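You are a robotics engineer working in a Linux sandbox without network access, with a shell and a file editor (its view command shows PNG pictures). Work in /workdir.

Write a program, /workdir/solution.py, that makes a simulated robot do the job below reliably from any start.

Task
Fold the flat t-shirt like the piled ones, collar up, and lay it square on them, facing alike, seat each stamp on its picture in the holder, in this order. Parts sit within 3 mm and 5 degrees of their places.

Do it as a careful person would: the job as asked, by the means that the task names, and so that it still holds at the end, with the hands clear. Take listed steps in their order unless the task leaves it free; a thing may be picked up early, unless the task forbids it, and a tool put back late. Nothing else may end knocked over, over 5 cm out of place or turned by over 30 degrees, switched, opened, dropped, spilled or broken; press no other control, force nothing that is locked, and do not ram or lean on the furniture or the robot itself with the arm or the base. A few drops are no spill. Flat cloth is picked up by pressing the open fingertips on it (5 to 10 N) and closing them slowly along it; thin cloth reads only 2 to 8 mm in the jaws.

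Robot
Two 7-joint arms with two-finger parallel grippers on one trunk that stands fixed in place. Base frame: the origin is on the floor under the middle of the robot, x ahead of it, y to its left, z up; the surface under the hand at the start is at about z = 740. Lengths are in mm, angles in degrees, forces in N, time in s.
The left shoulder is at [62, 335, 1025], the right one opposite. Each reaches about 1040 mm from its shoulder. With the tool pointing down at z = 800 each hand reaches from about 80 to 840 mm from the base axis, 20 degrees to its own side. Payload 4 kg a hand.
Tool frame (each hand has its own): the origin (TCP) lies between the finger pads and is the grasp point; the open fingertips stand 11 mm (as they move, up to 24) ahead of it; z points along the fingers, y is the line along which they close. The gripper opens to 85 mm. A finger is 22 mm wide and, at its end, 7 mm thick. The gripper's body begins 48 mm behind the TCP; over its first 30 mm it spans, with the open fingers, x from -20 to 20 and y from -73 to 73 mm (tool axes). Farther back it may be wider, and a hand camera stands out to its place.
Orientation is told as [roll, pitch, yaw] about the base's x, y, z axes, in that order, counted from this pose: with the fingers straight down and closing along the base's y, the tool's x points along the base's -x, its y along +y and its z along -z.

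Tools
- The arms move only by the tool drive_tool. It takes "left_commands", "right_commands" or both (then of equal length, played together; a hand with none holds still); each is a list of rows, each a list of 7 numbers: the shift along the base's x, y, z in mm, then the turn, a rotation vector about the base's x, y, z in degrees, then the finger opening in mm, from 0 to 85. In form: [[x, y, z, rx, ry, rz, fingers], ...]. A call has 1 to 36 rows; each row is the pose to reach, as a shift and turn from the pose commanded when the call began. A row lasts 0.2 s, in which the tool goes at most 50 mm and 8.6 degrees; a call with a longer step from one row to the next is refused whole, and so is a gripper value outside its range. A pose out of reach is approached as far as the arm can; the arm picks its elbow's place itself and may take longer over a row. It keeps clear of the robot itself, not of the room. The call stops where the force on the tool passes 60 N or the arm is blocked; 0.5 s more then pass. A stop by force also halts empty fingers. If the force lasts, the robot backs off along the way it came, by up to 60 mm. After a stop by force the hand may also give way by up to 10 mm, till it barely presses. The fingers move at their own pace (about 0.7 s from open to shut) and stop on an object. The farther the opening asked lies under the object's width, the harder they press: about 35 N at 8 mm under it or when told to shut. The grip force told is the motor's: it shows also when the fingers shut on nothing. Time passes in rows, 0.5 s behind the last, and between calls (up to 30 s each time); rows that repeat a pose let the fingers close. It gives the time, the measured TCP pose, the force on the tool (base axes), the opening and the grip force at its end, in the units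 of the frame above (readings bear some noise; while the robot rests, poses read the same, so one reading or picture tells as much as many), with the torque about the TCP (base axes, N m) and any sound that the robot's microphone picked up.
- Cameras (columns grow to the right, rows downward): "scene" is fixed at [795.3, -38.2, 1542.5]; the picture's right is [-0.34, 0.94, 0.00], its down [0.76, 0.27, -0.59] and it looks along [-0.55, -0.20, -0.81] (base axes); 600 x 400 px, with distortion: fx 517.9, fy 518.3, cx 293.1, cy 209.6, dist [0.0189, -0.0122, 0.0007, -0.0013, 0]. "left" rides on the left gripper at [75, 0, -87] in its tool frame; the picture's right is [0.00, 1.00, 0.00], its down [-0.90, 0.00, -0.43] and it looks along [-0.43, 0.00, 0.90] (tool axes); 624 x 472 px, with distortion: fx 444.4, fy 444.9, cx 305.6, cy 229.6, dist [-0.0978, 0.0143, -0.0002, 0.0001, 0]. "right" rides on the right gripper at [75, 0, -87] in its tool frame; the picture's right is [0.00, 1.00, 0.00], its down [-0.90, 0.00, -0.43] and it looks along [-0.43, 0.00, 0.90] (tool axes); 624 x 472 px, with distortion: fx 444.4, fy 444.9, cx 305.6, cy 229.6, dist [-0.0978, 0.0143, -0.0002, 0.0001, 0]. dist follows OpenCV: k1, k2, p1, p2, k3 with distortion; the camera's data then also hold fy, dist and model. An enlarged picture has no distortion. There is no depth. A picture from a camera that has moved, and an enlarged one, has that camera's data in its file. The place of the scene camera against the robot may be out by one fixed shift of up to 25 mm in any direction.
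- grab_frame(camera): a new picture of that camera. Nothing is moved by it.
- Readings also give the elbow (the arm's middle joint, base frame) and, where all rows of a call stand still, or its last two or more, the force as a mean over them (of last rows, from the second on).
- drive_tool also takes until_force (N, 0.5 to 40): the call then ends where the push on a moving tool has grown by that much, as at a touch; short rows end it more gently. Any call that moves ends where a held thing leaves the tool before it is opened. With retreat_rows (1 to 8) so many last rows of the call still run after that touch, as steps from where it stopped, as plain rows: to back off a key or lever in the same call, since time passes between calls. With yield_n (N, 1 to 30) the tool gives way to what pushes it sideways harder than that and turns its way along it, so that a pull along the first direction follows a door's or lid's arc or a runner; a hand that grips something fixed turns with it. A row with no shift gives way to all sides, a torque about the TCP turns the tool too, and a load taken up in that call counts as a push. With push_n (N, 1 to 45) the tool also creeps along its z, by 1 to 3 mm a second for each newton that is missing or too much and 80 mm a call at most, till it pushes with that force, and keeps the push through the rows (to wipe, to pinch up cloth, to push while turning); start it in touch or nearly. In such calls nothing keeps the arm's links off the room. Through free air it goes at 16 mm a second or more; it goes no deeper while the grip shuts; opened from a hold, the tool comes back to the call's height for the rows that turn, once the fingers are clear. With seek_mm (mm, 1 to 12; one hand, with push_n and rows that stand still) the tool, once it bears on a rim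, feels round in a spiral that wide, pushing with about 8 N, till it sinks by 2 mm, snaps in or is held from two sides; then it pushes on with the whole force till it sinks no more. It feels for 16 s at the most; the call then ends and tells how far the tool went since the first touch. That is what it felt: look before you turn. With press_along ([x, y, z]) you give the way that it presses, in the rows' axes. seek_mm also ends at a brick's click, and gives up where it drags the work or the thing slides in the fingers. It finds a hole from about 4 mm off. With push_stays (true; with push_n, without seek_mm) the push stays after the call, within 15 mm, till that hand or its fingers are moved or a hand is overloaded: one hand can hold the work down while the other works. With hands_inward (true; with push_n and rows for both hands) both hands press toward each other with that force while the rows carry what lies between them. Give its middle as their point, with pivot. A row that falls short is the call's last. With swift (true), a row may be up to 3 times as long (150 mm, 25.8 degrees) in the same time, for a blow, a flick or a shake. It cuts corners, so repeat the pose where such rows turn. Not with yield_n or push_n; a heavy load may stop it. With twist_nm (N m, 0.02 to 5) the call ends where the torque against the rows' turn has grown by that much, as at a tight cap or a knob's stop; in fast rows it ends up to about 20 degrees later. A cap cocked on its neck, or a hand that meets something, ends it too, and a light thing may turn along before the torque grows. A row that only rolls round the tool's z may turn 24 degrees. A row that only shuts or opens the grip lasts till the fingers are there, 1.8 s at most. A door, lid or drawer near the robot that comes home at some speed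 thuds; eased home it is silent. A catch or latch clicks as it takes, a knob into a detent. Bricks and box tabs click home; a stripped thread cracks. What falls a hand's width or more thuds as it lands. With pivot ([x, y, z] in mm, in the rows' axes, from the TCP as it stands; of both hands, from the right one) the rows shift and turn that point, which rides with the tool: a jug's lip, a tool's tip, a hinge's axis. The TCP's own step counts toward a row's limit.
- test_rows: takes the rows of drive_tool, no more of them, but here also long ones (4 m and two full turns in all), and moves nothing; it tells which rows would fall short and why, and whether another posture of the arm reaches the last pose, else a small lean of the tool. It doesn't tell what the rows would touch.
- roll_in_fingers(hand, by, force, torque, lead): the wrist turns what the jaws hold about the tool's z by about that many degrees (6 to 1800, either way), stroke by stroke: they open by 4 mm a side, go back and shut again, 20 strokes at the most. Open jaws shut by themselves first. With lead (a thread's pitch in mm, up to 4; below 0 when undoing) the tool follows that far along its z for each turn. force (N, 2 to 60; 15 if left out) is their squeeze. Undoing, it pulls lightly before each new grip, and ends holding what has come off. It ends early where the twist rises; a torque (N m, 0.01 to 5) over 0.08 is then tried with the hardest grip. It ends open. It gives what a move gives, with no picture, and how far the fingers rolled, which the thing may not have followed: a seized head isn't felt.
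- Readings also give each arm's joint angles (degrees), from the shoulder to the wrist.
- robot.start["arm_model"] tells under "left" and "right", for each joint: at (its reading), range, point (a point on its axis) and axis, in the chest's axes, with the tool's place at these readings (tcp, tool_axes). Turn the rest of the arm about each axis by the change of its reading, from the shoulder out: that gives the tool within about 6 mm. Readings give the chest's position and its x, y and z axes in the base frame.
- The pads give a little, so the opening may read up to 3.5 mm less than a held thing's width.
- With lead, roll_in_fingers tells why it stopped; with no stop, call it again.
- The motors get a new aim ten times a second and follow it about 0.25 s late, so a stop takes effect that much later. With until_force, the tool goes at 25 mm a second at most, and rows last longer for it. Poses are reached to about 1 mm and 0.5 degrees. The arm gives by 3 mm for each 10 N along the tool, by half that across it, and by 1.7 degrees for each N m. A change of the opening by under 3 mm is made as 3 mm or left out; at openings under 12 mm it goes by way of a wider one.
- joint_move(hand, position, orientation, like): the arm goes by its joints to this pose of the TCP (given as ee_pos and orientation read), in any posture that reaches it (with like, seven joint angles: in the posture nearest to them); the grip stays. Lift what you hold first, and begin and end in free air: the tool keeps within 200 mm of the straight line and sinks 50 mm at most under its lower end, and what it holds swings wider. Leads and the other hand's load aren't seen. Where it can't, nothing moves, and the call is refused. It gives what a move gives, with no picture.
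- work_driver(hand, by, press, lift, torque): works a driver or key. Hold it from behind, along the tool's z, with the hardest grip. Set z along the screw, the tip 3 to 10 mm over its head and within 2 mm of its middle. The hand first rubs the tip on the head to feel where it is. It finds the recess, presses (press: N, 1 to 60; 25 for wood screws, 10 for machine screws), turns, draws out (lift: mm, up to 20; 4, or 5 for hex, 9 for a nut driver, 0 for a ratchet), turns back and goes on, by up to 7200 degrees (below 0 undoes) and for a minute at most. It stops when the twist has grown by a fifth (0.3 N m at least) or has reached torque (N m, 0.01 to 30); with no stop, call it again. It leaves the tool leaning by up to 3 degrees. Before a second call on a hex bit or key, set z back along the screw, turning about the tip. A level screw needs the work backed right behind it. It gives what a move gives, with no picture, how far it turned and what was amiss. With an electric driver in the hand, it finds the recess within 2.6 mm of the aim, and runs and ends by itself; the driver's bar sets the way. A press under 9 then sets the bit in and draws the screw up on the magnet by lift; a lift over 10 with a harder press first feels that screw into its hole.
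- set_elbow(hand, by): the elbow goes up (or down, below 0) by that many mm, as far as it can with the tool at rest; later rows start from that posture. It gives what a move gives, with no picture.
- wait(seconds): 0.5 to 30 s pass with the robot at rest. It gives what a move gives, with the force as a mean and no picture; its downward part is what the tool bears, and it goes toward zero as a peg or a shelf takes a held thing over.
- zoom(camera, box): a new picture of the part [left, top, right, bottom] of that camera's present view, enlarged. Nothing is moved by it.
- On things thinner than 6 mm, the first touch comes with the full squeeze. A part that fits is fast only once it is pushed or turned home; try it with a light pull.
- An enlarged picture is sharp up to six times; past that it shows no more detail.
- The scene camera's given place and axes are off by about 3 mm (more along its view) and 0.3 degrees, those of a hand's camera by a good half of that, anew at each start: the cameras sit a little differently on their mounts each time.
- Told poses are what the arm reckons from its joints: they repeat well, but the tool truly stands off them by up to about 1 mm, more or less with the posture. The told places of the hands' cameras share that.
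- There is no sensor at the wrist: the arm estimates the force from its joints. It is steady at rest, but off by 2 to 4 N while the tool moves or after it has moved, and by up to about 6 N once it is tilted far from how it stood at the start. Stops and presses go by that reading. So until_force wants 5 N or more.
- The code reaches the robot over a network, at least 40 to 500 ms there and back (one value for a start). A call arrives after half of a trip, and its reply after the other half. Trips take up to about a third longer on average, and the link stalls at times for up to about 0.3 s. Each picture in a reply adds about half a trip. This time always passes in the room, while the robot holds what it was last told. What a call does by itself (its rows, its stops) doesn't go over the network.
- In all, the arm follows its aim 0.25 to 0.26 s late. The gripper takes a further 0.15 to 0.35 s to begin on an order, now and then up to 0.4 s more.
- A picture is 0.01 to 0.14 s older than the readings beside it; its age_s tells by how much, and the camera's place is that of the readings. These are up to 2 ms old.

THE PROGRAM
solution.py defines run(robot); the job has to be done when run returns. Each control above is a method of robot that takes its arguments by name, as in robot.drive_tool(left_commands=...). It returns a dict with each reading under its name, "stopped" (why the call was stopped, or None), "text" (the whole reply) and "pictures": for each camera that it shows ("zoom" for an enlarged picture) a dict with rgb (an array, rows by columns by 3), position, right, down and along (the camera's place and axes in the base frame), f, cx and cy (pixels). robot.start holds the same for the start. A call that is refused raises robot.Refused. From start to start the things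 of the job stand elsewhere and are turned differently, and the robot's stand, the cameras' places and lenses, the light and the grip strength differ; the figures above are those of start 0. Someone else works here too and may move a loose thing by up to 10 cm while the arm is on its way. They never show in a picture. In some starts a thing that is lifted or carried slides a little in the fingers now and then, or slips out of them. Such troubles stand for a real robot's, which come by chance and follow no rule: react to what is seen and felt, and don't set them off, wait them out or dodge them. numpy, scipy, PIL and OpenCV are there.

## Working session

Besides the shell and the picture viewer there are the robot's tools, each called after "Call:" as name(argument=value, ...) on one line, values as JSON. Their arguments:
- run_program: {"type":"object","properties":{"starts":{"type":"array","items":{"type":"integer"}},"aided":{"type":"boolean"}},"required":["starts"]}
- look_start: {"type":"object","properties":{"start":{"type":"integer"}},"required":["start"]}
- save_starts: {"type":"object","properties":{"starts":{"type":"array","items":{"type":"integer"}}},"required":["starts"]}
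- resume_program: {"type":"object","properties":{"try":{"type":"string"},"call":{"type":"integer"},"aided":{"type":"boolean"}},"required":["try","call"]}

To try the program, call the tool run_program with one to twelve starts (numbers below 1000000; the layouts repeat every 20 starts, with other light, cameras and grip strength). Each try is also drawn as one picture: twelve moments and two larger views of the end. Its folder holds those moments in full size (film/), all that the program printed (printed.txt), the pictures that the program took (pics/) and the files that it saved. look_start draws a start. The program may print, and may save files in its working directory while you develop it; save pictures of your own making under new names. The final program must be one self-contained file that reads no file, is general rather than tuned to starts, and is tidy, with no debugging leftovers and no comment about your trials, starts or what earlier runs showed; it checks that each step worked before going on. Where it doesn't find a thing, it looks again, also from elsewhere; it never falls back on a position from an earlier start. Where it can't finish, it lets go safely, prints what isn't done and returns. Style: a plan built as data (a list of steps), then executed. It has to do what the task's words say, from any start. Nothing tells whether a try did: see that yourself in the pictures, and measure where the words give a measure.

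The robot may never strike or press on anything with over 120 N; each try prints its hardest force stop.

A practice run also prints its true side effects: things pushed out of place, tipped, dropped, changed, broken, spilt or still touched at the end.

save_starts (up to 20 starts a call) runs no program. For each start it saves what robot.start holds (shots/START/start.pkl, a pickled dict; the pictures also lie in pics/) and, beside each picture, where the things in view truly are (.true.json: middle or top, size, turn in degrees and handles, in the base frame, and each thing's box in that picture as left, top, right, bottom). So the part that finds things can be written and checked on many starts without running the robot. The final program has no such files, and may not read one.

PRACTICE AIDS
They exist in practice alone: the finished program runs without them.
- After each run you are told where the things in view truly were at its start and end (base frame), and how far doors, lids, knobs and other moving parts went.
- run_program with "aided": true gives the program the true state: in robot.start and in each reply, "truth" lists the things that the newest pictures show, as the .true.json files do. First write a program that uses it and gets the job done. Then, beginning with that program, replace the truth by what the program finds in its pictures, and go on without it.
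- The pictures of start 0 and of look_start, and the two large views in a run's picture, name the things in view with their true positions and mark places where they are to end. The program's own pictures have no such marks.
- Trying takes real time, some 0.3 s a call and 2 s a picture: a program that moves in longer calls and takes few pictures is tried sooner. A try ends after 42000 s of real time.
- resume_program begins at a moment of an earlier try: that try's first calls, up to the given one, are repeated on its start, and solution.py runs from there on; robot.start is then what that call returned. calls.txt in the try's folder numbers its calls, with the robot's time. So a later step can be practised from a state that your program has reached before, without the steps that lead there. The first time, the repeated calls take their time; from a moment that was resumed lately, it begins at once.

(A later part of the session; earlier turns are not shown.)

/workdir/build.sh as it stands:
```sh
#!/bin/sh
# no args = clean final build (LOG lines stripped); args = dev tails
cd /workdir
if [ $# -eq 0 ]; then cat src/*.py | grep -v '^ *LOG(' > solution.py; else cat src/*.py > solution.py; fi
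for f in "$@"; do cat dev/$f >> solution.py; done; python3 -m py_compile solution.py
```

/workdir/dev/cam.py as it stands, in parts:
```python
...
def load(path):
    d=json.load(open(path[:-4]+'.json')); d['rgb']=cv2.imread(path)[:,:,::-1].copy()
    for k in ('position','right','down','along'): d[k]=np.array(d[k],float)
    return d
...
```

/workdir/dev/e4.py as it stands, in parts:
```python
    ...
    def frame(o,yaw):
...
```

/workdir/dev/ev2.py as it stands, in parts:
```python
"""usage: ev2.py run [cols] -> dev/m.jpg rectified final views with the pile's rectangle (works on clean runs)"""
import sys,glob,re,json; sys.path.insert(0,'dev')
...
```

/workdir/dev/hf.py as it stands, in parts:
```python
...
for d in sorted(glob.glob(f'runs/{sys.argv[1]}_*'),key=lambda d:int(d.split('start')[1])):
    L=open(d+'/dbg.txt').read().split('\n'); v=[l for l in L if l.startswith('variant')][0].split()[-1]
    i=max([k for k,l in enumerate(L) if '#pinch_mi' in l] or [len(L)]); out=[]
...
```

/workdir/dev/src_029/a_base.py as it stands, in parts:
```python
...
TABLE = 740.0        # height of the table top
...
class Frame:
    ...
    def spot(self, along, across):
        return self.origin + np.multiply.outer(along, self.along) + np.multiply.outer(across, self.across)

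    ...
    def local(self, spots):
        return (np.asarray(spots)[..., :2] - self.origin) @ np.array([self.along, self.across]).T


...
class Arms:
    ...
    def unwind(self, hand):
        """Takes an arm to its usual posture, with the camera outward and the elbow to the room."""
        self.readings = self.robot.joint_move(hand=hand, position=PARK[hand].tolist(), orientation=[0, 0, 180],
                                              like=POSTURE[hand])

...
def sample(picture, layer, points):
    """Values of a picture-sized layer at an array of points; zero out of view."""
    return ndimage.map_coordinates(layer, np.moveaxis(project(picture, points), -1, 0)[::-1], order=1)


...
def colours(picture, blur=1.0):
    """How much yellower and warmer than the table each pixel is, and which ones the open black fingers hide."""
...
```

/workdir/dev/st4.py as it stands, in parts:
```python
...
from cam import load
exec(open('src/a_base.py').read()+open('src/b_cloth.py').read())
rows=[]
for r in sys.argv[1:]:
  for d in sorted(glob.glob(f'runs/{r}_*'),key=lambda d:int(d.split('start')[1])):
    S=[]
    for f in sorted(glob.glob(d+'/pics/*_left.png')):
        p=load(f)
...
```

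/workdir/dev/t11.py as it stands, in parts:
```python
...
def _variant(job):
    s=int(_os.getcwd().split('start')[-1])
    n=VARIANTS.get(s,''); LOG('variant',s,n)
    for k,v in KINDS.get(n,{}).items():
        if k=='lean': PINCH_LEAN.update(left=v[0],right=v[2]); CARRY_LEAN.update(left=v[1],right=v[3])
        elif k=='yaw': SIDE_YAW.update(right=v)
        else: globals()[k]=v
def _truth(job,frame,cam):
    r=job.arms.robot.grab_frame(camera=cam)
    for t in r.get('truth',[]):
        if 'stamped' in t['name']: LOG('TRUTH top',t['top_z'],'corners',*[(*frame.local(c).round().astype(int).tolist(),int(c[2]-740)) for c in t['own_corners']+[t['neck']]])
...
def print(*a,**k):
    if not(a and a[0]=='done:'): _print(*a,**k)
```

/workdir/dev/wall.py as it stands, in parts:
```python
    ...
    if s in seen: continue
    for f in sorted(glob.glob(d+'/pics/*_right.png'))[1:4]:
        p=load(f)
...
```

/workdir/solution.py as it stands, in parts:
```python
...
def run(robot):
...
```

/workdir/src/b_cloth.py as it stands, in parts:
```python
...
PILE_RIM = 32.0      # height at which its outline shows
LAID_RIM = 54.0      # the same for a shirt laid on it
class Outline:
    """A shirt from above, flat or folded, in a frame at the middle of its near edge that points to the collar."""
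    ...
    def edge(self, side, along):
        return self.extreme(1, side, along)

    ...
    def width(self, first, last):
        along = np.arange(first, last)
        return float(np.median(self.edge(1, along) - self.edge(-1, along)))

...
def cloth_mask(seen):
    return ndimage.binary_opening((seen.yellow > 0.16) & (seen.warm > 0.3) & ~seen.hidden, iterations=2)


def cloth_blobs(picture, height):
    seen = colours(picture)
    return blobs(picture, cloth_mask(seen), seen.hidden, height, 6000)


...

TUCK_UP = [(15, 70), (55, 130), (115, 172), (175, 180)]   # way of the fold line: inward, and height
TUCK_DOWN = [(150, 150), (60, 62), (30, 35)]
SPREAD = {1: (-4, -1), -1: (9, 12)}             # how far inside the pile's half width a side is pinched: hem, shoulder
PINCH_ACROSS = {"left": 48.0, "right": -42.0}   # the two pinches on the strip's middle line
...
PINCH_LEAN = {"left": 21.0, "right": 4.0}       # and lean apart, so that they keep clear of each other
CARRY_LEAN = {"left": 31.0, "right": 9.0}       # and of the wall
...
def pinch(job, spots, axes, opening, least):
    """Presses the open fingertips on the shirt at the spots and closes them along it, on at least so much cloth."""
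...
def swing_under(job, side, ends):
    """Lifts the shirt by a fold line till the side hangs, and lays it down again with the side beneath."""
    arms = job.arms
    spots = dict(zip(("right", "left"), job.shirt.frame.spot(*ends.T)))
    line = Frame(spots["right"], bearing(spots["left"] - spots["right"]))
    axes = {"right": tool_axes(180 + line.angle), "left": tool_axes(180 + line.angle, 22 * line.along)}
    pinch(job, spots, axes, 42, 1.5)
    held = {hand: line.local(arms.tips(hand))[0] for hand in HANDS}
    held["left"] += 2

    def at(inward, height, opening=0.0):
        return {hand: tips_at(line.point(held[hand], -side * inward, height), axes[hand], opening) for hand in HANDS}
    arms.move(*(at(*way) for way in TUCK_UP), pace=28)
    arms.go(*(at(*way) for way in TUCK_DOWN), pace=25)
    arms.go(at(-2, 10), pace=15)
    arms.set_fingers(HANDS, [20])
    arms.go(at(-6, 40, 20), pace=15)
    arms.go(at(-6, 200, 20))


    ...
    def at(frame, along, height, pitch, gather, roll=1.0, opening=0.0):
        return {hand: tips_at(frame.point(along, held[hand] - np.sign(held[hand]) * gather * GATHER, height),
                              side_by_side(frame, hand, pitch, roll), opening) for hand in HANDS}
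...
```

```bash
cd /workdir && rm -rf dev/src_034 && cp -r src dev/src_034 && python3 - <<'E'
s=open('src/b_cloth.py').read()
s=s.replace('''TUCK_UP = [(15, 70), (55, 130), (115, 172), (175, 180)]   # way of the fold line: inward, and height
TUCK_DOWN = [(150, 150), (60, 62), (30, 35)]
''','''TUCK_UP = {1: [(15, 70), (55, 130), (115, 172), (175, 180)],     # way of a side's fold line: inward, and height
           -1: [(15, 70), (55, 130), (115, 172), (175, 180)]}
TUCK_DOWN = {1: [(150, 150), (60, 62), (30, 35)], -1: [(150, 150), (60, 62), (30, 35)]}
TUCK_END = {1: -2, -1: -2}
TUCK_OPENING = {1: 42, -1: 42}
''')
s=s.replace('for way in TUCK_UP)','for way in TUCK_UP[side])').replace('for way in TUCK_DOWN)','for way in TUCK_DOWN[side])')
s=s.replace('pinch(job, spots, axes, 42, 1.5)','pinch(job, spots, axes, TUCK_OPENING[side], 1.5)')
s=s.replace('at(-2, 10)','at(TUCK_END[side], 10)').replace('at(-6, 40, 20)','at(TUCK_END[side] - 4, 40, 20)').replace('at(-6, 200, 20)','at(TUCK_END[side] - 4, 200, 20)')
open('src/b_cloth.py','w').write(s)
t=open('dev/t11.py').read()
old=t[t.index("    for k,v in KINDS"):t.index("def _truth")]
t=t.replace(old,"""    for k,v in KINDS.get(n,{}).items():
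        if isinstance(v,dict): globals()[k].update(v)
        else: globals()[k]=v
""").replace("VARIANTS.get(s,'')","VARIANTS.get(s,DEFAULT)")
open('dev/t11.py','w').write(t)
E
cat > dev/v.py <<'E'

KINDS=dict(S=dict(TUCK_UP={-1:[(25,65),(70,115),(120,145),(155,165)]},TUCK_DOWN={-1:[(138,138),(60,62),(30,35)]},SPREAD={-1:(7,10)},
                  PINCH_ACROSS=dict(left=56.,right=-32.),PINCH_LEAN=dict(left=21.,right=4.),CARRY_LEAN=dict(left=35.,right=2.)))
VARIANTS={}; DEFAULT='S'
E
cat > dev/ev3.py <<'E'
"""usage: ev3.py run... : strip edges and laid edges relative to the collar; dev/m.jpg = finals, dev/s.jpg = strips (last run)"""
import sys,glob,re,json,os; sys.path.insert(0,'dev')
from cam import load
exec(open('src/a_base.py').read()+open('src/b_cloth.py').read())
def pile(p,h):
    b=[b for b in cloth_blobs(p,h) if b.whole and b.area>25000 and np.ptp(b.rim,axis=0).max()<340]
    return Outline(b[0]) if b else None
def rect(p,F,us,vs,h):
    u,v=np.meshgrid(us,vs,indexing='ij'); P=np.concatenate([F.spot(u,v),np.full(u.shape+(1,),TABLE+h)],-1)
    im=np.stack([sample(p,p['rgb'][...,c].astype(np.float32),P) for c in range(3)],-1)
    return np.clip(im*200/np.percentile(im,95),0,255).astype(np.uint8).copy()
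def save(name,tiles,n):
    while len(tiles)%n: tiles.append(np.zeros_like(tiles[0]))
    cv2.imwrite(name,np.vstack([np.hstack(tiles[i:i+n]) for i in range(0,len(tiles),n)])[...,::-1],[1,90])
np.set_printoptions(precision=1,suppress=True,linewidth=200)
for r in sys.argv[1:]:
  rows=[];tiles=[];strips=[]
  for d in sorted(glob.glob(f'runs/{r}_*'),key=lambda d:int(d.split('start')[1])):
    S=[]
    for f in sorted(glob.glob(d+'/pics/*_left.png')):
        p=load(f)
        if abs(p['position'][2]-1310)>15: continue
        b=[b for b in cloth_blobs(p,5.) if b.whole and b.area>45000 and np.ptp(b.rim[:,0])>300]
        if b: S.append((Outline(b[0]),p))
    try: b=[s for s,_ in S if 215<s.width(30,200)<300][-1]; c,pc=[s for s in S if s[0].width(30,200)<215][0]
    except IndexError: print(d,'no strip'); continue
    e=lambda s,side,u: side*(np.median(s.edge(side,np.arange(u-15,u+15)))-s.collar)
    im=rect(pc,c.frame,np.arange(470,-20,-1.),np.arange(120,-120,-1.),5); cv2.putText(im,d[14:],(2,14),0,.45,(0,0,255),1); strips.append(im)
    ps=[p for p in map(load,sorted(glob.glob(d+'/pics/*_right.png'))) if abs(p['position'][2]-1170)<15]
    B=pile(ps[-2],PILE_RIM); T=pile(ps[-1],LAID_RIM); F=B.frame; L=B.length
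    if T is None: print(d,'no laid'); continue
    rim=F.local(T.frame.spot(*T.rim.T)); col=F.local(T.frame.spot(T.length,T.collar))[1]
    top=rim[rim[:,0]>130]; low=rim[(rim[:,0]>20)&(rim[:,0]<50)]
    row=[e(b,1,220),e(c,1,220),e(c,-1,220),c.width(200,240),top[:,1].max()-col-e(c,1,370),col-top[:,1].min()-e(c,-1,370),np.ptp(rim[:,1]),T.width(20,40),np.ptp(rim[:,0]),rim[:,1].max(),rim[:,1].min(),rim[:,0].min(),rim[:,0].max()-L,T.collar,T.frame.angle-F.angle]
    rows.append(row)
    v=''
    if os.path.exists(d+'/dbg.txt'): v=open(d+'/dbg.txt').readline().split()[-1]
    print(d[14:].ljust(4),v,'L1 %2.0f | L %3.0f R %3.0f W %3.0f | flare %3.0f %3.0f | max %3.0f min %3.0f len %3.0f | v %3.0f %4.0f u %2.0f %2.0f | col %3.0f ang %4.1f'%tuple(row))
    im=rect(ps[-1],F,np.arange(270,-40,-.9),np.arange(140,-140,-.9),54); px=lambda u,v:(int((140-v)/.9),int((270-u)/.9))
    cv2.rectangle(im,px(L/2+114.5,94.5),px(L/2-114.5,-94.5),(255,0,0),1); cv2.putText(im,d[14:]+' '+v,(2,14),0,.45,(0,0,255),1); tiles.append(im)
  R=np.array(rows); print(r,'mean',R.mean(0)); print(r,'sd  ',R.std(0))
save('dev/m.jpg',tiles,4); save('dev/s.jpg',strips,6)
E
python3 dev/ev3.py 034; python3 dev/ev3.py 029 031 032 | grep "mean\|sd"; ./build.sh dbg.py v.py t11.py
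```

```text
252   L1 84 | L  86 R  77 W 163 | flare  10  10 | max 181 min 162 len 233 | v  88  -93 u -1  8 | col  -2 ang -2.0
253   L1 81 | L  99 R  83 W 181 | flare   5  21 | max 205 min 171 len 233 | v 101 -104 u -3  6 | col  -5 ang  1.6
254   L1 92 | L 101 R  77 W 178 | flare   8  12 | max 195 min 170 len 233 | v  95 -100 u  2 10 | col  -9 ang -0.4
255   L1 89 | L 101 R  72 W 173 | flare  30  12 | max 210 min 181 len 232 | v  97 -113 u -2  5 | col -20 ang -2.4
256   L1 86 | L  79 R  95 W 175 | flare  20  11 | max 208 min 168 len 234 | v 106 -102 u  3 12 | col -10 ang  1.0
257   L1 81 | L  86 R  80 W 166 | flare  14  30 | max 208 min 168 len 238 | v  96 -112 u  1 15 | col   7 ang -3.3
258   L1 87 | L  88 R  80 W 167 | flare   6   8 | max 182 min 168 len 224 | v  88  -94 u  1  0 | col  -4 ang -0.4
259   L1 87 | L  85 R  79 W 164 | flare  15   7 | max 184 min 163 len 236 | v  89  -95 u -4  5 | col  -5 ang -1.7
261   L1 87 | L  85 R  90 W 175 | flare  12  11 | max 192 min 165 len 242 | v  97  -96 u -5 13 | col  -4 ang  1.0
262   L1 85 | L  95 R  76 W 170 | flare  31   5 | max 206 min 170 len 229 | v  99 -107 u  5 10 | col -22 ang -1.1
263   L1 85 | L  80 R  86 W 166 | flare  11   7 | max 182 min 160 len 235 | v  89  -92 u -1 10 | col   0 ang -1.5
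265   L1 92 | L  97 R  80 W 177 | flare   5  17 | max 188 min 175 len 232 | v  88 -100 u -3  4 | col   2 ang -0.6
034 mean [  86.3   90.1   81.1  171.2   13.9   12.6  195.   168.5  233.4   94.4 -100.6   -0.5    8.1   -6.    -0.8]
034 sd   [ 3.4  7.6  6.2  5.8  8.5  6.9 11.1  5.7  4.2  5.7  6.9  2.9  4.1  8.   1.4]
029 mean [ 87.8  82.3  90.1 172.5  10.3  13.5 192.9 170.8 236.6  98.1 -94.8  -4.9   6.6   1.3   1.6]
029 sd   [2.8 7.  7.5 7.3 7.  6.4 9.4 5.7 4.6 8.1 4.7 4.6 3.3 5.9 1.8]
031 mean [  87.6   87.2   87.   174.2    9.9   17.5  197.5  170.9  234.9   95.3 -102.3   -2.4    7.1    2.1   -0.2]
031 sd   [5.2 8.1 5.2 7.3 6.4 8.6 9.6 6.5 3.  4.3 9.6 3.3 4.7 9.1 1.7]
032 mean [ 88.6  87.7  83.3 171.1  12.9  11.8 194.8 170.1 235.2  96.1 -98.7  -0.6   9.3  -4.2   0.1]
032 sd   [ 3.1  7.1  7.2  5.3  7.9  8.   8.5  5.2  2.8  5.1  7.   4.5  4.  11.4  2.1]
```

Call:
run_program(starts=[253,254,255,256,257,262,12,7,206,203,211,200], aided=true)

```text
start 253: the program ran to its end; ended at 146 s after 60 calls; force stops 0; side effects: none; picture: runs/035_start253/film.png
truly, at the start (base frame, mm): stamped yellow t-shirt middle [518.0, 137.0, 742.0], its own corners (two of the hem, then the upper outer ends) [[276.0, 287.0, 742.0], [299.0, -45.0, 742.0], [650.0, -106.0, 743.0], [615.0, 397.0, 743.0]], the middle of its top edge [720.0, 152.0, 742.0], 100% lying open; wooden coffee stamp middle [268.0, -141.0, 749.0], turned -85.0 degrees; wooden cup stamp middle [347.0, -145.0, 749.0], turned -64.0 degrees; wooden steam stamp middle [473.0, -170.0, 749.0], turned -89.0 degrees; blue stamp holder middle [560.0, -350.0, 747.0], turned -90.0 degrees; folded yellow t-shirt middle [352.0, -358.0, 771.0], turned -91.0 degrees; folded yellow t-shirt middle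 [362.0, -356.0, 750.0], turned -94.0 degrees; brown ink cube middle [670.0, -400.0, 749.0], turned -90.0 degrees
truly, at the end (base frame, mm): stamped yellow t-shirt middle [352.0, -352.0, 797.0], its own corners (two of the hem, then the upper outer ends) [[453.0, -312.0, 783.0], [453.0, -376.0, 788.0], [391.0, -301.0, 804.0], [395.0, -416.0, 794.0]], the middle of its top edge [461.0, -354.0, 783.0], 24% lying open; wooden coffee stamp middle [268.0, -141.0, 749.0], turned -85.0 degrees; wooden cup stamp middle [347.0, -145.0, 749.0], turned -64.0 degrees; wooden steam stamp middle [473.0, -170.0, 749.0], turned -89.0 degrees; folded yellow t-shirt middle [352.0, -358.0, 771.0], turned -91.0 degrees; folded yellow t-shirt middle [362.0, -356.0, 750.0], turned -94.0 degrees; blue stamp holder middle [560.0, -350.0, 747.0], turned -90.0 degrees; brown ink cube middle [670.0, -400.0, 749.0], turned -90.0 degrees
laid shirt: edges within 12 mm and size within 11 mm of the pile's, collar 3 mm off its middle

start 254: the program ran to its end; ended at 145 s after 60 calls; force stops 0; side effects: none; picture: runs/035_start254/film.png
truly, at the start (base frame, mm): stamped yellow t-shirt middle [481.0, 70.0, 742.0], its own corners (two of the hem, then the upper outer ends) [[249.0, 237.0, 742.0], [250.0, -96.0, 742.0], [596.0, -182.0, 743.0], [596.0, 323.0, 743.0]], the middle of its top edge [684.0, 70.0, 742.0], 100% lying open; wooden coffee stamp middle [285.0, -183.0, 749.0], turned -100.0 degrees; wooden cup stamp middle [355.0, -182.0, 749.0], turned -99.0 degrees; wooden steam stamp middle [433.0, -148.0, 749.0], turned -110.0 degrees; folded yellow t-shirt middle [349.0, -344.0, 771.0], turned -90.0 degrees; folded yellow t-shirt middle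 [359.0, -340.0, 750.0], turned -92.0 degrees; blue stamp holder middle [560.0, -350.0, 747.0], turned -90.0 degrees; brown ink cube middle [670.0, -400.0, 749.0], turned -90.0 degrees
truly, at the end (base frame, mm): stamped yellow t-shirt middle [352.0, -340.0, 797.0], its own corners (two of the hem, then the upper outer ends) [[457.0, -318.0, 792.0], [450.0, -341.0, 794.0], [400.0, -289.0, 802.0], [403.0, -374.0, 792.0]], the middle of its top edge [460.0, -341.0, 793.0], 25% lying open; wooden coffee stamp middle [285.0, -183.0, 749.0], turned -100.0 degrees; wooden cup stamp middle [355.0, -182.0, 749.0], turned -99.0 degrees; wooden steam stamp middle [433.0, -148.0, 749.0], turned -110.0 degrees; folded yellow t-shirt middle [349.0, -344.0, 771.0], turned -90.0 degrees; folded yellow t-shirt middle [359.0, -340.0, 750.0], turned -92.0 degrees; blue stamp holder middle [560.0, -350.0, 747.0], turned -90.0 degrees; brown ink cube middle [670.0, -400.0, 749.0], turned -90.0 degrees
laid shirt: edges within 10 mm and size within 5 mm of the pile's, collar 1 mm off its middle

start 255: the program ran to its end; ended at 46 s after 26 calls; force stops 0; side effects: none; picture: runs/035_start255/film.png
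truly, at the start (base frame, mm): stamped yellow t-shirt middle [465.0, 82.0, 742.0], its own corners (two of the hem, then the upper outer ends) [[219.0, 226.0, 742.0], [250.0, -105.0, 742.0], [601.0, -159.0, 743.0], [556.0, 343.0, 743.0]], the middle of its top edge [667.0, 100.0, 742.0], 100% lying open; wooden coffee stamp middle [256.0, -214.0, 749.0], turned -87.0 degrees; wooden cup stamp middle [361.0, -210.0, 749.0], turned -103.0 degrees; wooden steam stamp middle [461.0, -181.0, 749.0], turned -89.0 degrees; blue stamp holder middle [560.0, -400.0, 747.0], turned -90.0 degrees; folded yellow t-shirt middle [365.0, -405.0, 771.0], turned -89.0 degrees; folded yellow t-shirt middle [375.0, -400.0, 750.0], turned -91.0 degrees; brown ink cube middle [670.0, -450.0, 749.0], turned -90.0 degrees
truly, at the end (base frame, mm): stamped yellow t-shirt middle [465.0, 82.0, 742.0], its own corners (two of the hem, then the upper outer ends) [[219.0, 226.0, 742.0], [250.0, -105.0, 742.0], [601.0, -159.0, 743.0], [556.0, 343.0, 743.0]], the middle of its top edge [667.0, 100.0, 742.0], 100% lying open; wooden coffee stamp middle [256.0, -214.0, 749.0], turned -87.0 degrees; wooden cup stamp middle [361.0, -210.0, 749.0], turned -103.0 degrees; wooden steam stamp middle [461.0, -181.0, 749.0], turned -89.0 degrees; folded yellow t-shirt middle [365.0, -405.0, 771.0], turned -89.0 degrees; folded yellow t-shirt middle [375.0, -400.0, 750.0], turned -91.0 degrees; blue stamp holder middle [560.0, -400.0, 747.0], turned -90.0 degrees
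stopped, since the shirt is not to be seen lying open
not done: find the pile and the shirt; fold the shirt's left side under; fold the shirt's right side under; s; fold the shirt in half onto the pile; b; check the shirt on the pile; e

start 256: the program ran to its end; ended at 163 s after 60 calls; force stops 0; side effects: none; picture: runs/035_start256/film.png
truly, at the start (base frame, mm): stamped yellow t-shirt middle [518.0, 141.0, 742.0], its own corners (two of the hem, then the upper outer ends) [[290.0, 311.0, 742.0], [284.0, -21.0, 742.0], [628.0, -113.0, 743.0], [637.0, 391.0, 743.0]], the middle of its top edge [721.0, 137.0, 742.0], 100% lying open; wooden coffee stamp middle [311.0, -168.0, 749.0], turned -76.0 degrees; wooden cup stamp middle [397.0, -143.0, 749.0], turned -69.0 degrees; wooden steam stamp middle [515.0, -126.0, 749.0], turned -93.0 degrees; folded yellow t-shirt middle [396.0, -346.0, 771.0], turned -88.0 degrees; folded yellow t-shirt middle [406.0, -342.0, 750.0], turned -91.0 degrees; blue stamp holder middle [610.0, -350.0, 747.0], turned -90.0 degrees; brown ink cube middle [720.0, -400.0, 749.0], turned -90.0 degrees
truly, at the end (base frame, mm): stamped yellow t-shirt middle [398.0, -343.0, 797.0], its own corners (two of the hem, then the upper outer ends) [[495.0, -303.0, 786.0], [495.0, -352.0, 795.0], [454.0, -286.0, 808.0], [441.0, -373.0, 790.0]], the middle of its top edge [505.0, -344.0, 788.0], 25% lying open; wooden coffee stamp middle [311.0, -168.0, 749.0], turned -76.0 degrees; wooden cup stamp middle [397.0, -143.0, 749.0], turned -69.0 degrees; wooden steam stamp middle [515.0, -126.0, 749.0], turned -93.0 degrees; folded yellow t-shirt middle [396.0, -346.0, 771.0], turned -88.0 degrees; folded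 yellow t-shirt middle [406.0, -342.0, 750.0], turned -91.0 degrees; blue stamp holder middle [610.0, -350.0, 747.0], turned -90.0 degrees; brown ink cube middle [720.0, -400.0, 749.0], turned -90.0 degrees
laid shirt: edges within 8 mm and size within 5 mm of the pile's, collar 1 mm off its middle

start 257: the program ran to its end; ended at 160 s after 58 calls; force stops 0; side effects: none; picture: runs/035_start257/film.png
truly, at the start (base frame, mm): stamped yellow t-shirt middle [539.0, 114.0, 742.0], its own corners (two of the hem, then the upper outer ends) [[306.0, 279.0, 742.0], [309.0, -54.0, 742.0], [656.0, -137.0, 743.0], [652.0, 367.0, 743.0]], the middle of its top edge [742.0, 115.0, 742.0], 100% lying open; wooden coffee stamp middle [343.0, -136.0, 749.0], turned -94.0 degrees; wooden cup stamp middle [422.0, -149.0, 749.0], turned -99.0 degrees; wooden steam stamp middle [521.0, -195.0, 749.0], turned -83.0 degrees; folded yellow t-shirt middle [465.0, -352.0, 771.0], turned -91.0 degrees; folded yellow t-shirt middle [475.0, -350.0, 750.0], turned -94.0 degrees; blue stamp holder middle [660.0, -350.0, 747.0], turned -90.0 degrees; brown ink cube middle [770.0, -400.0, 749.0], turned -90.0 degrees
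truly, at the end (base frame, mm): stamped yellow t-shirt middle [465.0, -352.0, 797.0], its own corners (two of the hem, then the upper outer ends) [[560.0, -331.0, 789.0], [566.0, -366.0, 794.0], [524.0, -298.0, 799.0], [513.0, -399.0, 796.0]], the middle of its top edge [574.0, -355.0, 789.0], 24% lying open; wooden coffee stamp middle [343.0, -136.0, 749.0], turned -94.0 degrees; wooden cup stamp middle [422.0, -149.0, 749.0], turned -99.0 degrees; wooden steam stamp middle [521.0, -195.0, 749.0], turned -83.0 degrees; folded yellow t-shirt middle [465.0, -352.0, 771.0], turned -91.0 degrees; folded yellow t-shirt middle [475.0, -350.0, 750.0], turned -94.0 degrees; blue stamp holder middle [660.0, -350.0, 747.0], turned -90.0 degrees
laid shirt: edges within 10 mm and size within 11 mm of the pile's, collar 3 mm off its middle

start 262: the program ran to its end; ended at 130 s after 58 calls; force stops 0; side effects: none; picture: runs/035_start262/film.png
truly, at the start (base frame, mm): stamped yellow t-shirt middle [481.0, 70.0, 742.0], its own corners (two of the hem, then the upper outer ends) [[249.0, 237.0, 742.0], [250.0, -96.0, 742.0], [596.0, -182.0, 743.0], [596.0, 323.0, 743.0]], the middle of its top edge [684.0, 70.0, 742.0], 100% lying open; wooden coffee stamp middle [276.0, -163.0, 749.0], turned -91.0 degrees; wooden cup stamp middle [361.0, -182.0, 749.0], turned -90.0 degrees; wooden steam stamp middle [466.0, -166.0, 749.0], turned -100.0 degrees; blue stamp holder middle [560.0, -350.0, 747.0], turned -90.0 degrees; folded yellow t-shirt middle [359.0, -340.0, 771.0], turned -97.0 degrees; folded yellow t-shirt middle [369.0, -344.0, 750.0], turned -100.0 degrees; brown ink cube middle [670.0, -400.0, 749.0], turned -90.0 degrees
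truly, at the end (base frame, mm): stamped yellow t-shirt middle [360.0, -341.0, 798.0], its own corners (two of the hem, then the upper outer ends) [[479.0, -323.0, 790.0], [441.0, -353.0, 795.0], [421.0, -303.0, 800.0], [393.0, -353.0, 798.0]], the middle of its top edge [465.0, -356.0, 797.0], 25% lying open; wooden coffee stamp middle [276.0, -163.0, 749.0], turned -91.0 degrees; wooden cup stamp middle [361.0, -182.0, 749.0], turned -90.0 degrees; wooden steam stamp middle [466.0, -166.0, 749.0], turned -100.0 degrees; folded yellow t-shirt middle [359.0, -340.0, 771.0], turned -97.0 degrees; folded yellow t-shirt middle [369.0, -344.0, 750.0], turned -100.0 degrees; blue stamp holder middle [560.0, -350.0, 747.0], turned -90.0 degrees
laid shirt: edges within 8 mm and size within 6 mm of the pile's, collar 1 mm off its middle

start 12: the program ran to its end; ended at 130 s after 60 calls; force stops 0; side effects: none; picture: runs/035_start12/film.png
truly, at the start (base frame, mm): stamped yellow t-shirt middle [512.0, 135.0, 742.0], its own corners (two of the hem, then the upper outer ends) [[293.0, 317.0, 742.0], [270.0, -15.0, 742.0], [609.0, -125.0, 743.0], [644.0, 378.0, 743.0]], the middle of its top edge [714.0, 121.0, 742.0], 100% lying open; wooden coffee stamp middle [267.0, -190.0, 749.0], turned -83.0 degrees; wooden cup stamp middle [365.0, -167.0, 749.0], turned -82.0 degrees; wooden steam stamp middle [444.0, -188.0, 749.0], turned -104.0 degrees; folded yellow t-shirt middle [363.0, -362.0, 771.0], turned -90.0 degrees; blue stamp holder middle [560.0, -350.0, 747.0], turned -90.0 degrees; folded yellow t-shirt middle [373.0, -359.0, 750.0], turned -93.0 degrees; brown ink cube middle [670.0, -400.0, 749.0], turned -90.0 degrees
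truly, at the end (base frame, mm): stamped yellow t-shirt middle [362.0, -364.0, 796.0], its own corners (two of the hem, then the upper outer ends) [[461.0, -340.0, 788.0], [461.0, -382.0, 792.0], [422.0, -319.0, 801.0], [405.0, -406.0, 791.0]], the middle of its top edge [470.0, -360.0, 787.0], 25% lying open; wooden coffee stamp middle [267.0, -190.0, 749.0], turned -83.0 degrees; wooden cup stamp middle [365.0, -167.0, 749.0], turned -82.0 degrees; wooden steam stamp middle [444.0, -188.0, 749.0], turned -104.0 degrees; folded yellow t-shirt middle [363.0, -362.0, 771.0], turned -90.0 degrees; folded yellow t-shirt middle [373.0, -359.0, 750.0], turned -93.0 degrees; blue stamp holder middle [560.0, -350.0, 747.0], turned -90.0 degrees; brown ink cube middle [670.0, -400.0, 749.0], turned -90.0 degrees
laid shirt: edges within 8 mm and size within 9 mm of the pile's, collar 6 mm off its middle

start 7: the program ran to its end; ended at 133 s after 58 calls; force stops 0; side effects: none; picture: runs/035_start7/film.png
truly, at the start (base frame, mm): stamped yellow t-shirt middle [516.0, 130.0, 742.0], its own corners (two of the hem, then the upper outer ends) [[276.0, 283.0, 742.0], [294.0, -49.0, 742.0], [644.0, -116.0, 743.0], [617.0, 388.0, 743.0]], the middle of its top edge [719.0, 141.0, 742.0], 100% lying open; wooden coffee stamp middle [324.0, -187.0, 749.0], turned -81.0 degrees; wooden cup stamp middle [393.0, -164.0, 749.0], turned -81.0 degrees; wooden steam stamp middle [477.0, -127.0, 749.0], turned -92.0 degrees; folded yellow t-shirt middle [390.0, -349.0, 771.0], turned -88.0 degrees; blue stamp holder middle [610.0, -350.0, 747.0], turned -90.0 degrees; folded yellow t-shirt middle [400.0, -344.0, 750.0], turned -91.0 degrees; brown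 ink cube middle [720.0, -400.0, 749.0], turned -90.0 degrees
truly, at the end (base frame, mm): stamped yellow t-shirt middle [390.0, -346.0, 797.0], its own corners (two of the hem, then the upper outer ends) [[486.0, -332.0, 791.0], [491.0, -375.0, 789.0], [424.0, -284.0, 798.0], [438.0, -372.0, 790.0]], the middle of its top edge [500.0, -343.0, 786.0], 25% lying open; wooden coffee stamp middle [324.0, -187.0, 749.0], turned -81.0 degrees; wooden cup stamp middle [393.0, -164.0, 749.0], turned -81.0 degrees; wooden steam stamp middle [477.0, -127.0, 749.0], turned -92.0 degrees; folded yellow t-shirt middle [390.0, -349.0, 771.0], turned -88.0 degrees; folded yellow t-shirt middle [400.0, -344.0, 750.0], turned -91.0 degrees; blue stamp holder middle [610.0, -350.0, 747.0], turned -90.0 degrees; brown ink cube middle [720.0, -400.0, 749.0], turned -90.0 degrees
laid shirt: edges within 13 mm and size within 10 mm of the pile's, collar 3 mm off its middle

start 206: the program ran to its end; ended at 141 s after 60 calls; force stops 0; side effects: none; picture: runs/035_start206/film.png
truly, at the start (base frame, mm): stamped yellow t-shirt middle [591.0, 140.0, 742.0], its own corners (two of the hem, then the upper outer ends) [[370.0, 320.0, 742.0], [350.0, -13.0, 742.0], [691.0, -119.0, 743.0], [720.0, 385.0, 743.0]], the middle of its top edge [794.0, 128.0, 742.0], 100% lying open; wooden coffee stamp middle [366.0, -187.0, 749.0], turned -71.0 degrees; wooden cup stamp middle [435.0, -152.0, 749.0], turned -93.0 degrees; wooden steam stamp middle [546.0, -167.0, 749.0], turned -73.0 degrees; folded yellow t-shirt middle [457.0, -348.0, 771.0], turned -89.0 degrees; folded yellow t-shirt middle [467.0, -344.0, 750.0], turned -92.0 degrees; blue stamp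 holder middle [660.0, -350.0, 747.0], turned -90.0 degrees; brown ink cube middle [770.0, -400.0, 749.0], turned -90.0 degrees
truly, at the end (base frame, mm): stamped yellow t-shirt middle [455.0, -343.0, 797.0], its own corners (two of the hem, then the upper outer ends) [[542.0, -326.0, 788.0], [557.0, -362.0, 789.0], [512.0, -287.0, 806.0], [489.0, -365.0, 790.0]], the middle of its top edge [563.0, -338.0, 785.0], 25% lying open; wooden coffee stamp middle [366.0, -187.0, 749.0], turned -71.0 degrees; wooden cup stamp middle [435.0, -152.0, 749.0], turned -93.0 degrees; wooden steam stamp middle [546.0, -167.0, 749.0], turned -73.0 degrees; folded yellow t-shirt middle [457.0, -348.0, 771.0], turned -89.0 degrees; folded yellow t-shirt middle [467.0, -344.0, 750.0], turned -92.0 degrees; blue stamp holder middle [660.0, -350.0, 747.0], turned -90.0 degrees; brown ink cube middle [770.0, -400.0, 749.0], turned -90.0 degrees
laid shirt: edges within 10 mm and size within 13 mm of the pile's, collar 0 mm off its middle

start 203: the program ran to its end; ended at 137 s after 60 calls; force stops 0; side effects: none; picture: runs/035_start203/film.png
truly, at the start (base frame, mm): stamped yellow t-shirt middle [618.0, 115.0, 742.0], its own corners (two of the hem, then the upper outer ends) [[382.0, 276.0, 742.0], [391.0, -57.0, 742.0], [739.0, -134.0, 742.0], [726.0, 370.0, 743.0]], the middle of its top edge [821.0, 120.0, 742.0], 100% lying open; wooden coffee stamp middle [372.0, -184.0, 749.0], turned -123.0 degrees; wooden cup stamp middle [460.0, -173.0, 749.0], turned -107.0 degrees; wooden steam stamp middle [550.0, -175.0, 749.0], turned -62.0 degrees; folded yellow t-shirt middle [465.0, -355.0, 771.0], turned -89.0 degrees; folded yellow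 t-shirt middle [475.0, -351.0, 750.0], turned -91.0 degrees; blue stamp holder middle [660.0, -350.0, 747.0], turned -90.0 degrees; brown ink cube middle [770.0, -400.0, 749.0], turned -90.0 degrees
truly, at the end (base frame, mm): stamped yellow t-shirt middle [455.0, -352.0, 797.0], its own corners (two of the hem, then the upper outer ends) [[560.0, -328.0, 791.0], [562.0, -376.0, 787.0], [493.0, -297.0, 801.0], [501.0, -402.0, 791.0]], the middle of its top edge [564.0, -358.0, 790.0], 25% lying open; wooden coffee stamp middle [372.0, -184.0, 749.0], turned -123.0 degrees; wooden cup stamp middle [460.0, -173.0, 749.0], turned -107.0 degrees; wooden steam stamp middle [550.0, -175.0, 749.0], turned -62.0 degrees; folded yellow t-shirt middle [465.0, -355.0, 771.0], turned -89.0 degrees; folded yellow t-shirt middle [475.0, -351.0, 750.0], turned -91.0 degrees; blue stamp holder middle [660.0, -350.0, 747.0], turned -90.0 degrees
laid shirt: edges within 10 mm and size within 8 mm of the pile's, collar 4 mm off its middle

start 211: the program ran to its end; ended at 132 s after 62 calls; force stops 0; side effects: none; picture: runs/035_start211/film.png
truly, at the start (base frame, mm): stamped yellow t-shirt middle [481.0, 20.0, 742.0], its own corners (two of the hem, then the upper outer ends) [[249.0, 187.0, 742.0], [250.0, -146.0, 742.0], [596.0, -232.0, 743.0], [596.0, 273.0, 743.0]], the middle of its top edge [684.0, 20.0, 742.0], 100% lying open; wooden coffee stamp middle [288.0, -182.0, 749.0], turned -112.0 degrees; wooden cup stamp middle [368.0, -222.0, 749.0], turned -92.0 degrees; wooden steam stamp middle [451.0, -185.0, 749.0], turned -74.0 degrees; folded yellow t-shirt middle [355.0, -395.0, 771.0], turned -93.0 degrees; folded yellow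 t-shirt middle [365.0, -395.0, 750.0], turned -96.0 degrees; blue stamp holder middle [560.0, -400.0, 747.0], turned -90.0 degrees; brown ink cube middle [670.0, -450.0, 749.0], turned -90.0 degrees
truly, at the end (base frame, mm): stamped yellow t-shirt middle [353.0, -390.0, 797.0], its own corners (two of the hem, then the upper outer ends) [[452.0, -358.0, 783.0], [439.0, -430.0, 786.0], [416.0, -340.0, 801.0], [389.0, -448.0, 796.0]], the middle of its top edge [467.0, -396.0, 783.0], 26% lying open; wooden coffee stamp middle [288.0, -182.0, 749.0], turned -112.0 degrees; wooden cup stamp middle [368.0, -222.0, 749.0], turned -92.0 degrees; wooden steam stamp middle [451.0, -185.0, 749.0], turned -74.0 degrees; folded yellow t-shirt middle [355.0, -395.0, 771.0], turned -93.0 degrees; folded yellow t-shirt middle [365.0, -395.0, 750.0], turned -96.0 degrees; blue stamp holder middle [560.0, -400.0, 747.0], turned -90.0 degrees; brown ink cube middle [670.0, -450.0, 749.0], turned -90.0 degrees
laid shirt: edges within 11 mm and size within 13 mm of the pile's, collar 4 mm off its middle

start 200: the program ran to its end; ended at 141 s after 60 calls; force stops 0; side effects: none; picture: runs/035_start200/film.png
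truly, at the start (base frame, mm): stamped yellow t-shirt middle [465.0, 134.0, 742.0], its own corners (two of the hem, then the upper outer ends) [[227.0, 291.0, 742.0], [240.0, -41.0, 742.0], [590.0, -113.0, 743.0], [570.0, 391.0, 743.0]], the middle of its top edge [668.0, 142.0, 742.0], 100% lying open; wooden coffee stamp middle [284.0, -156.0, 749.0], turned -69.0 degrees; wooden cup stamp middle [356.0, -164.0, 749.0], turned -75.0 degrees; wooden steam stamp middle [457.0, -136.0, 749.0], turned -107.0 degrees; blue stamp holder middle [560.0, -350.0, 747.0], turned -90.0 degrees; folded yellow t-shirt middle [352.0, -352.0, 771.0], turned -93.0 degrees; folded yellow t-shirt middle [362.0, -353.0, 750.0], turned -96.0 degrees; brown ink cube middle [670.0, -400.0, 749.0], turned -90.0 degrees
truly, at the end (base frame, mm): stamped yellow t-shirt middle [348.0, -347.0, 797.0], its own corners (two of the hem, then the upper outer ends) [[446.0, -344.0, 799.0], [436.0, -347.0, 798.0], [412.0, -294.0, 802.0], [373.0, -368.0, 810.0]], the middle of its top edge [460.0, -351.0, 798.0], 25% lying open; wooden coffee stamp middle [284.0, -156.0, 749.0], turned -69.0 degrees; wooden cup stamp middle [356.0, -164.0, 749.0], turned -75.0 degrees; wooden steam stamp middle [457.0, -136.0, 749.0], turned -107.0 degrees; folded yellow t-shirt middle [352.0, -352.0, 771.0], turned -93.0 degrees; folded yellow t-shirt middle [362.0, -353.0, 750.0], turned -96.0 degrees; blue stamp holder middle [560.0, -350.0, 747.0], turned -90.0 degrees; brown ink cube middle [670.0, -400.0, 749.0], turned -90.0 degrees
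laid shirt: edges within 8 mm and size within 12 mm of the pile's, collar 4 mm off its middle
```

```bash
cd /workdir; python3 dev/ev3.py 035; cut -c1-200 runs/035_start255/dbg.txt; ls runs/035_start255/pics/*.png; python3 - <<'E'
import sys,glob; sys.path.insert(0,'dev')
from cam import load
exec(open('src/a_base.py').read()+open('src/b_cloth.py').read())
T=[]
for run in ('035','034'):
  for f in sorted(glob.glob(f'runs/{run}_start255/pics/*_left.png'))[1:(7 if run=='035' else 4)]:
    p=load(f); seen=colours(p); m=cloth_mask(seen)
    print(f,p['position'].round(),[(round(b.area),b.whole,b.middle.round().tolist()) for b in cloth_blobs(p,5.)])
    im=p['rgb'].copy()
    cv2.drawContours(im,cv2.findContours(m.astype(np.uint8),cv2.RETR_EXTERNAL,cv2.CHAIN_APPROX_NONE)[0],-1,(255,0,0),1)
    cv2.drawContours(im,cv2.findContours(seen.hidden.astype(np.uint8),cv2.RETR_EXTERNAL,cv2.CHAIN_APPROX_NONE)[0],-1,(0,0,255),1)
    cv2.putText(im,f[5:8]+f[-13:],(2,14),0,.5,(0,255,0),1); T.append(cv2.resize(im,(468,354)))
while len(T)%3: T.append(np.zeros_like(T[0]))
cv2.imwrite('dev/h.jpg',np.vstack([np.hstack(T[i:i+3]) for i in range(0,len(T),3)])[...,::-1],[1,88])
E
```

```text
7    S L1 86 | L  84 R  78 W 162 | flare   9  15 | max 186 min 162 len 237 | v 100  -86 u  1 13 | col  -3 ang  2.2
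12   S L1 91 | L  79 R  78 W 157 | flare  15  18 | max 192 min 166 len 236 | v  94  -98 u -2  8 | col   6 ang -1.4
200  S L1 85 | L  81 R  83 W 164 | flare   2  14 | max 178 min 160 len 236 | v  91  -87 u -6  8 | col   4 ang -0.4
203  S L1 84 | L  77 R  84 W 161 | flare  19   9 | max 185 min 157 len 235 | v  93  -93 u -12 -2 | col  -4 ang -0.9
206  S L1 84 | L  79 R  82 W 161 | flare   9  12 | max 184 min 160 len 237 | v  95  -88 u -4 10 | col   0 ang  1.0
211  S L1 78 | L  75 R  90 W 164 | flare  13  16 | max 194 min 165 len 241 | v  99  -95 u -4 11 | col   4 ang  0.1
253  S L1 82 | L  80 R  76 W 157 | flare   6  18 | max 180 min 159 len 237 | v  94  -86 u -0 12 | col   3 ang  0.9
254  S L1 85 | L  89 R  75 W 165 | flare   9  17 | max 188 min 162 len 231 | v  96  -92 u  4 10 | col  -1 ang  1.6
runs/035_start255 no strip
256  S L1 86 | L  75 R  82 W 157 | flare  22  14 | max 190 min 162 len 230 | v  94  -95 u  3  8 | col   1 ang -0.9
257  S L1 85 | L  79 R  79 W 159 | flare  17  11 | max 186 min 161 len 236 | v  93  -93 u -1 10 | col   3 ang -1.7
262  S L1 86 | L  79 R  86 W 165 | flare  12  11 | max 183 min 166 len 232 | v  89  -93 u  1  8 | col   1 ang -0.8
035 mean [ 84.8  79.7  81.4 161.1  12.1  14.  185.9 161.7 235.3  94.5 -91.4  -1.9   8.6   1.3  -0. ]
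035 sd   [3.1 4.  4.2 3.  5.6 2.9 4.6 2.9 3.1 3.  4.  4.2 3.8 3.  1.2]
variant 255 S
  #take_pos t3 w1 l 480 199 1056 F 0 -0 -1 op 85.3 E 177 276 1425 j7 167 | r 450 -260 1036 F -3 -0 -0 op 85.3 E 141 -242 1428 j7 -175 
  #find_clo t25 w13 r 445 -311 1048 F -2 -0 0 op 85.3 E 78 -322 1445 j7 -0 
  #find_clo t27 w14 r 409 -340 1053 F 1 -1 -1 op 85.3 E 69 -330 1446 j7 -12 
pile: 226 x 186 mm at 368, -404, turned 1.1 degrees
  #look_at_ t28 w16 r 414 -342 1050 F -1 -1 0 op 85.3 E 59 -341 1445 j7 -14 
  #find_clo t30 w17 l 499 100 1178 F 0 0 -1 op 85.3 E 121 301 1440 j7 -40 
  #find_clo t32 w18 l 414 86 1178 F 0 -1 -1 op 85.3 E 74 326 1445 j7 -50 
  #find_clo t33 w20 l 415 87 1178 F 0 -1 -1 op 85.3 E 74 327 1445 j7 -50 
  #find_clo t36 w22 l 600 119 1178 F 0 -1 -0 op 85.3 E 193 278 1420 j7 -29 
  #find_clo t38 w23 l 441 88 1177 F -0 -0 -1 op 85.3 E 87 318 1445 j7 -47 
  #find_clo t39 w25 l 415 88 1177 F 0 -0 -1 op 85.3 E 74 327 1445 j7 -49 
  #find_clo t42 w26 l 419 220 1179 F -1 -0 -1 op 85.3 E 3 364 1440 j7 -27 
  #find_clo t44 w28 l 426 94 1178 F -0 -2 -0 op 85.3 E 76 326 1445 j7 -48 
  #find_clo t45 w30 l 415 86 1177 F 1 -1 -1 op 85.3 E 74 327 1445 j7 -50 
runs/035_start255/pics/000_left.png
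runs/035_start255/pics/000_right.png
runs/035_start255/pics/000_scene.png
runs/035_start255/pics/007_right.png
runs/035_start255/pics/009_right.png
runs/035_start255/pics/013_left.png
runs/035_start255/pics/015_left.png
runs/035_start255/pics/017_left.png
runs/035_start255/pics/020_left.png
runs/035_start255/pics/022_left.png
runs/035_start255/pics/024_left.png
runs/035_start255/pics/027_left.png
runs/035_start255/pics/029_left.png
runs/035_start255/pics/031_left.png
runs/035_start255/pics/013_left.png [ 521.  101. 1311.] [(157979, False, [461.0, 86.0])]
runs/035_start255/pics/015_left.png [ 435.   87. 1311.] [(157986, False, [461.0, 87.0])]
runs/035_start255/pics/017_left.png [ 436.   88. 1311.] [(157869, False, [461.0, 87.0]), (6054, False, [367.0, -327.0])]
runs/035_start255/pics/020_left.png [ 620.  121. 1311.] [(136731, False, [489.0, 88.0])]
runs/035_start255/pics/022_left.png [ 462.   89. 1311.] [(157944, False, [460.0, 87.0])]
runs/035_start255/pics/024_left.png [ 436.   88. 1311.] [(157885, False, [461.0, 87.0])]
runs/034_start255/pics/013_left.png [ 520.  100. 1311.] [(157994, False, [461.0, 86.0])]
runs/034_start255/pics/015_left.png [ 435.   88. 1311.] [(157975, False, [461.0, 86.0])]
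runs/034_start255/pics/017_left.png [ 437.   87. 1311.] [(157888, False, [461.0, 87.0])]
```

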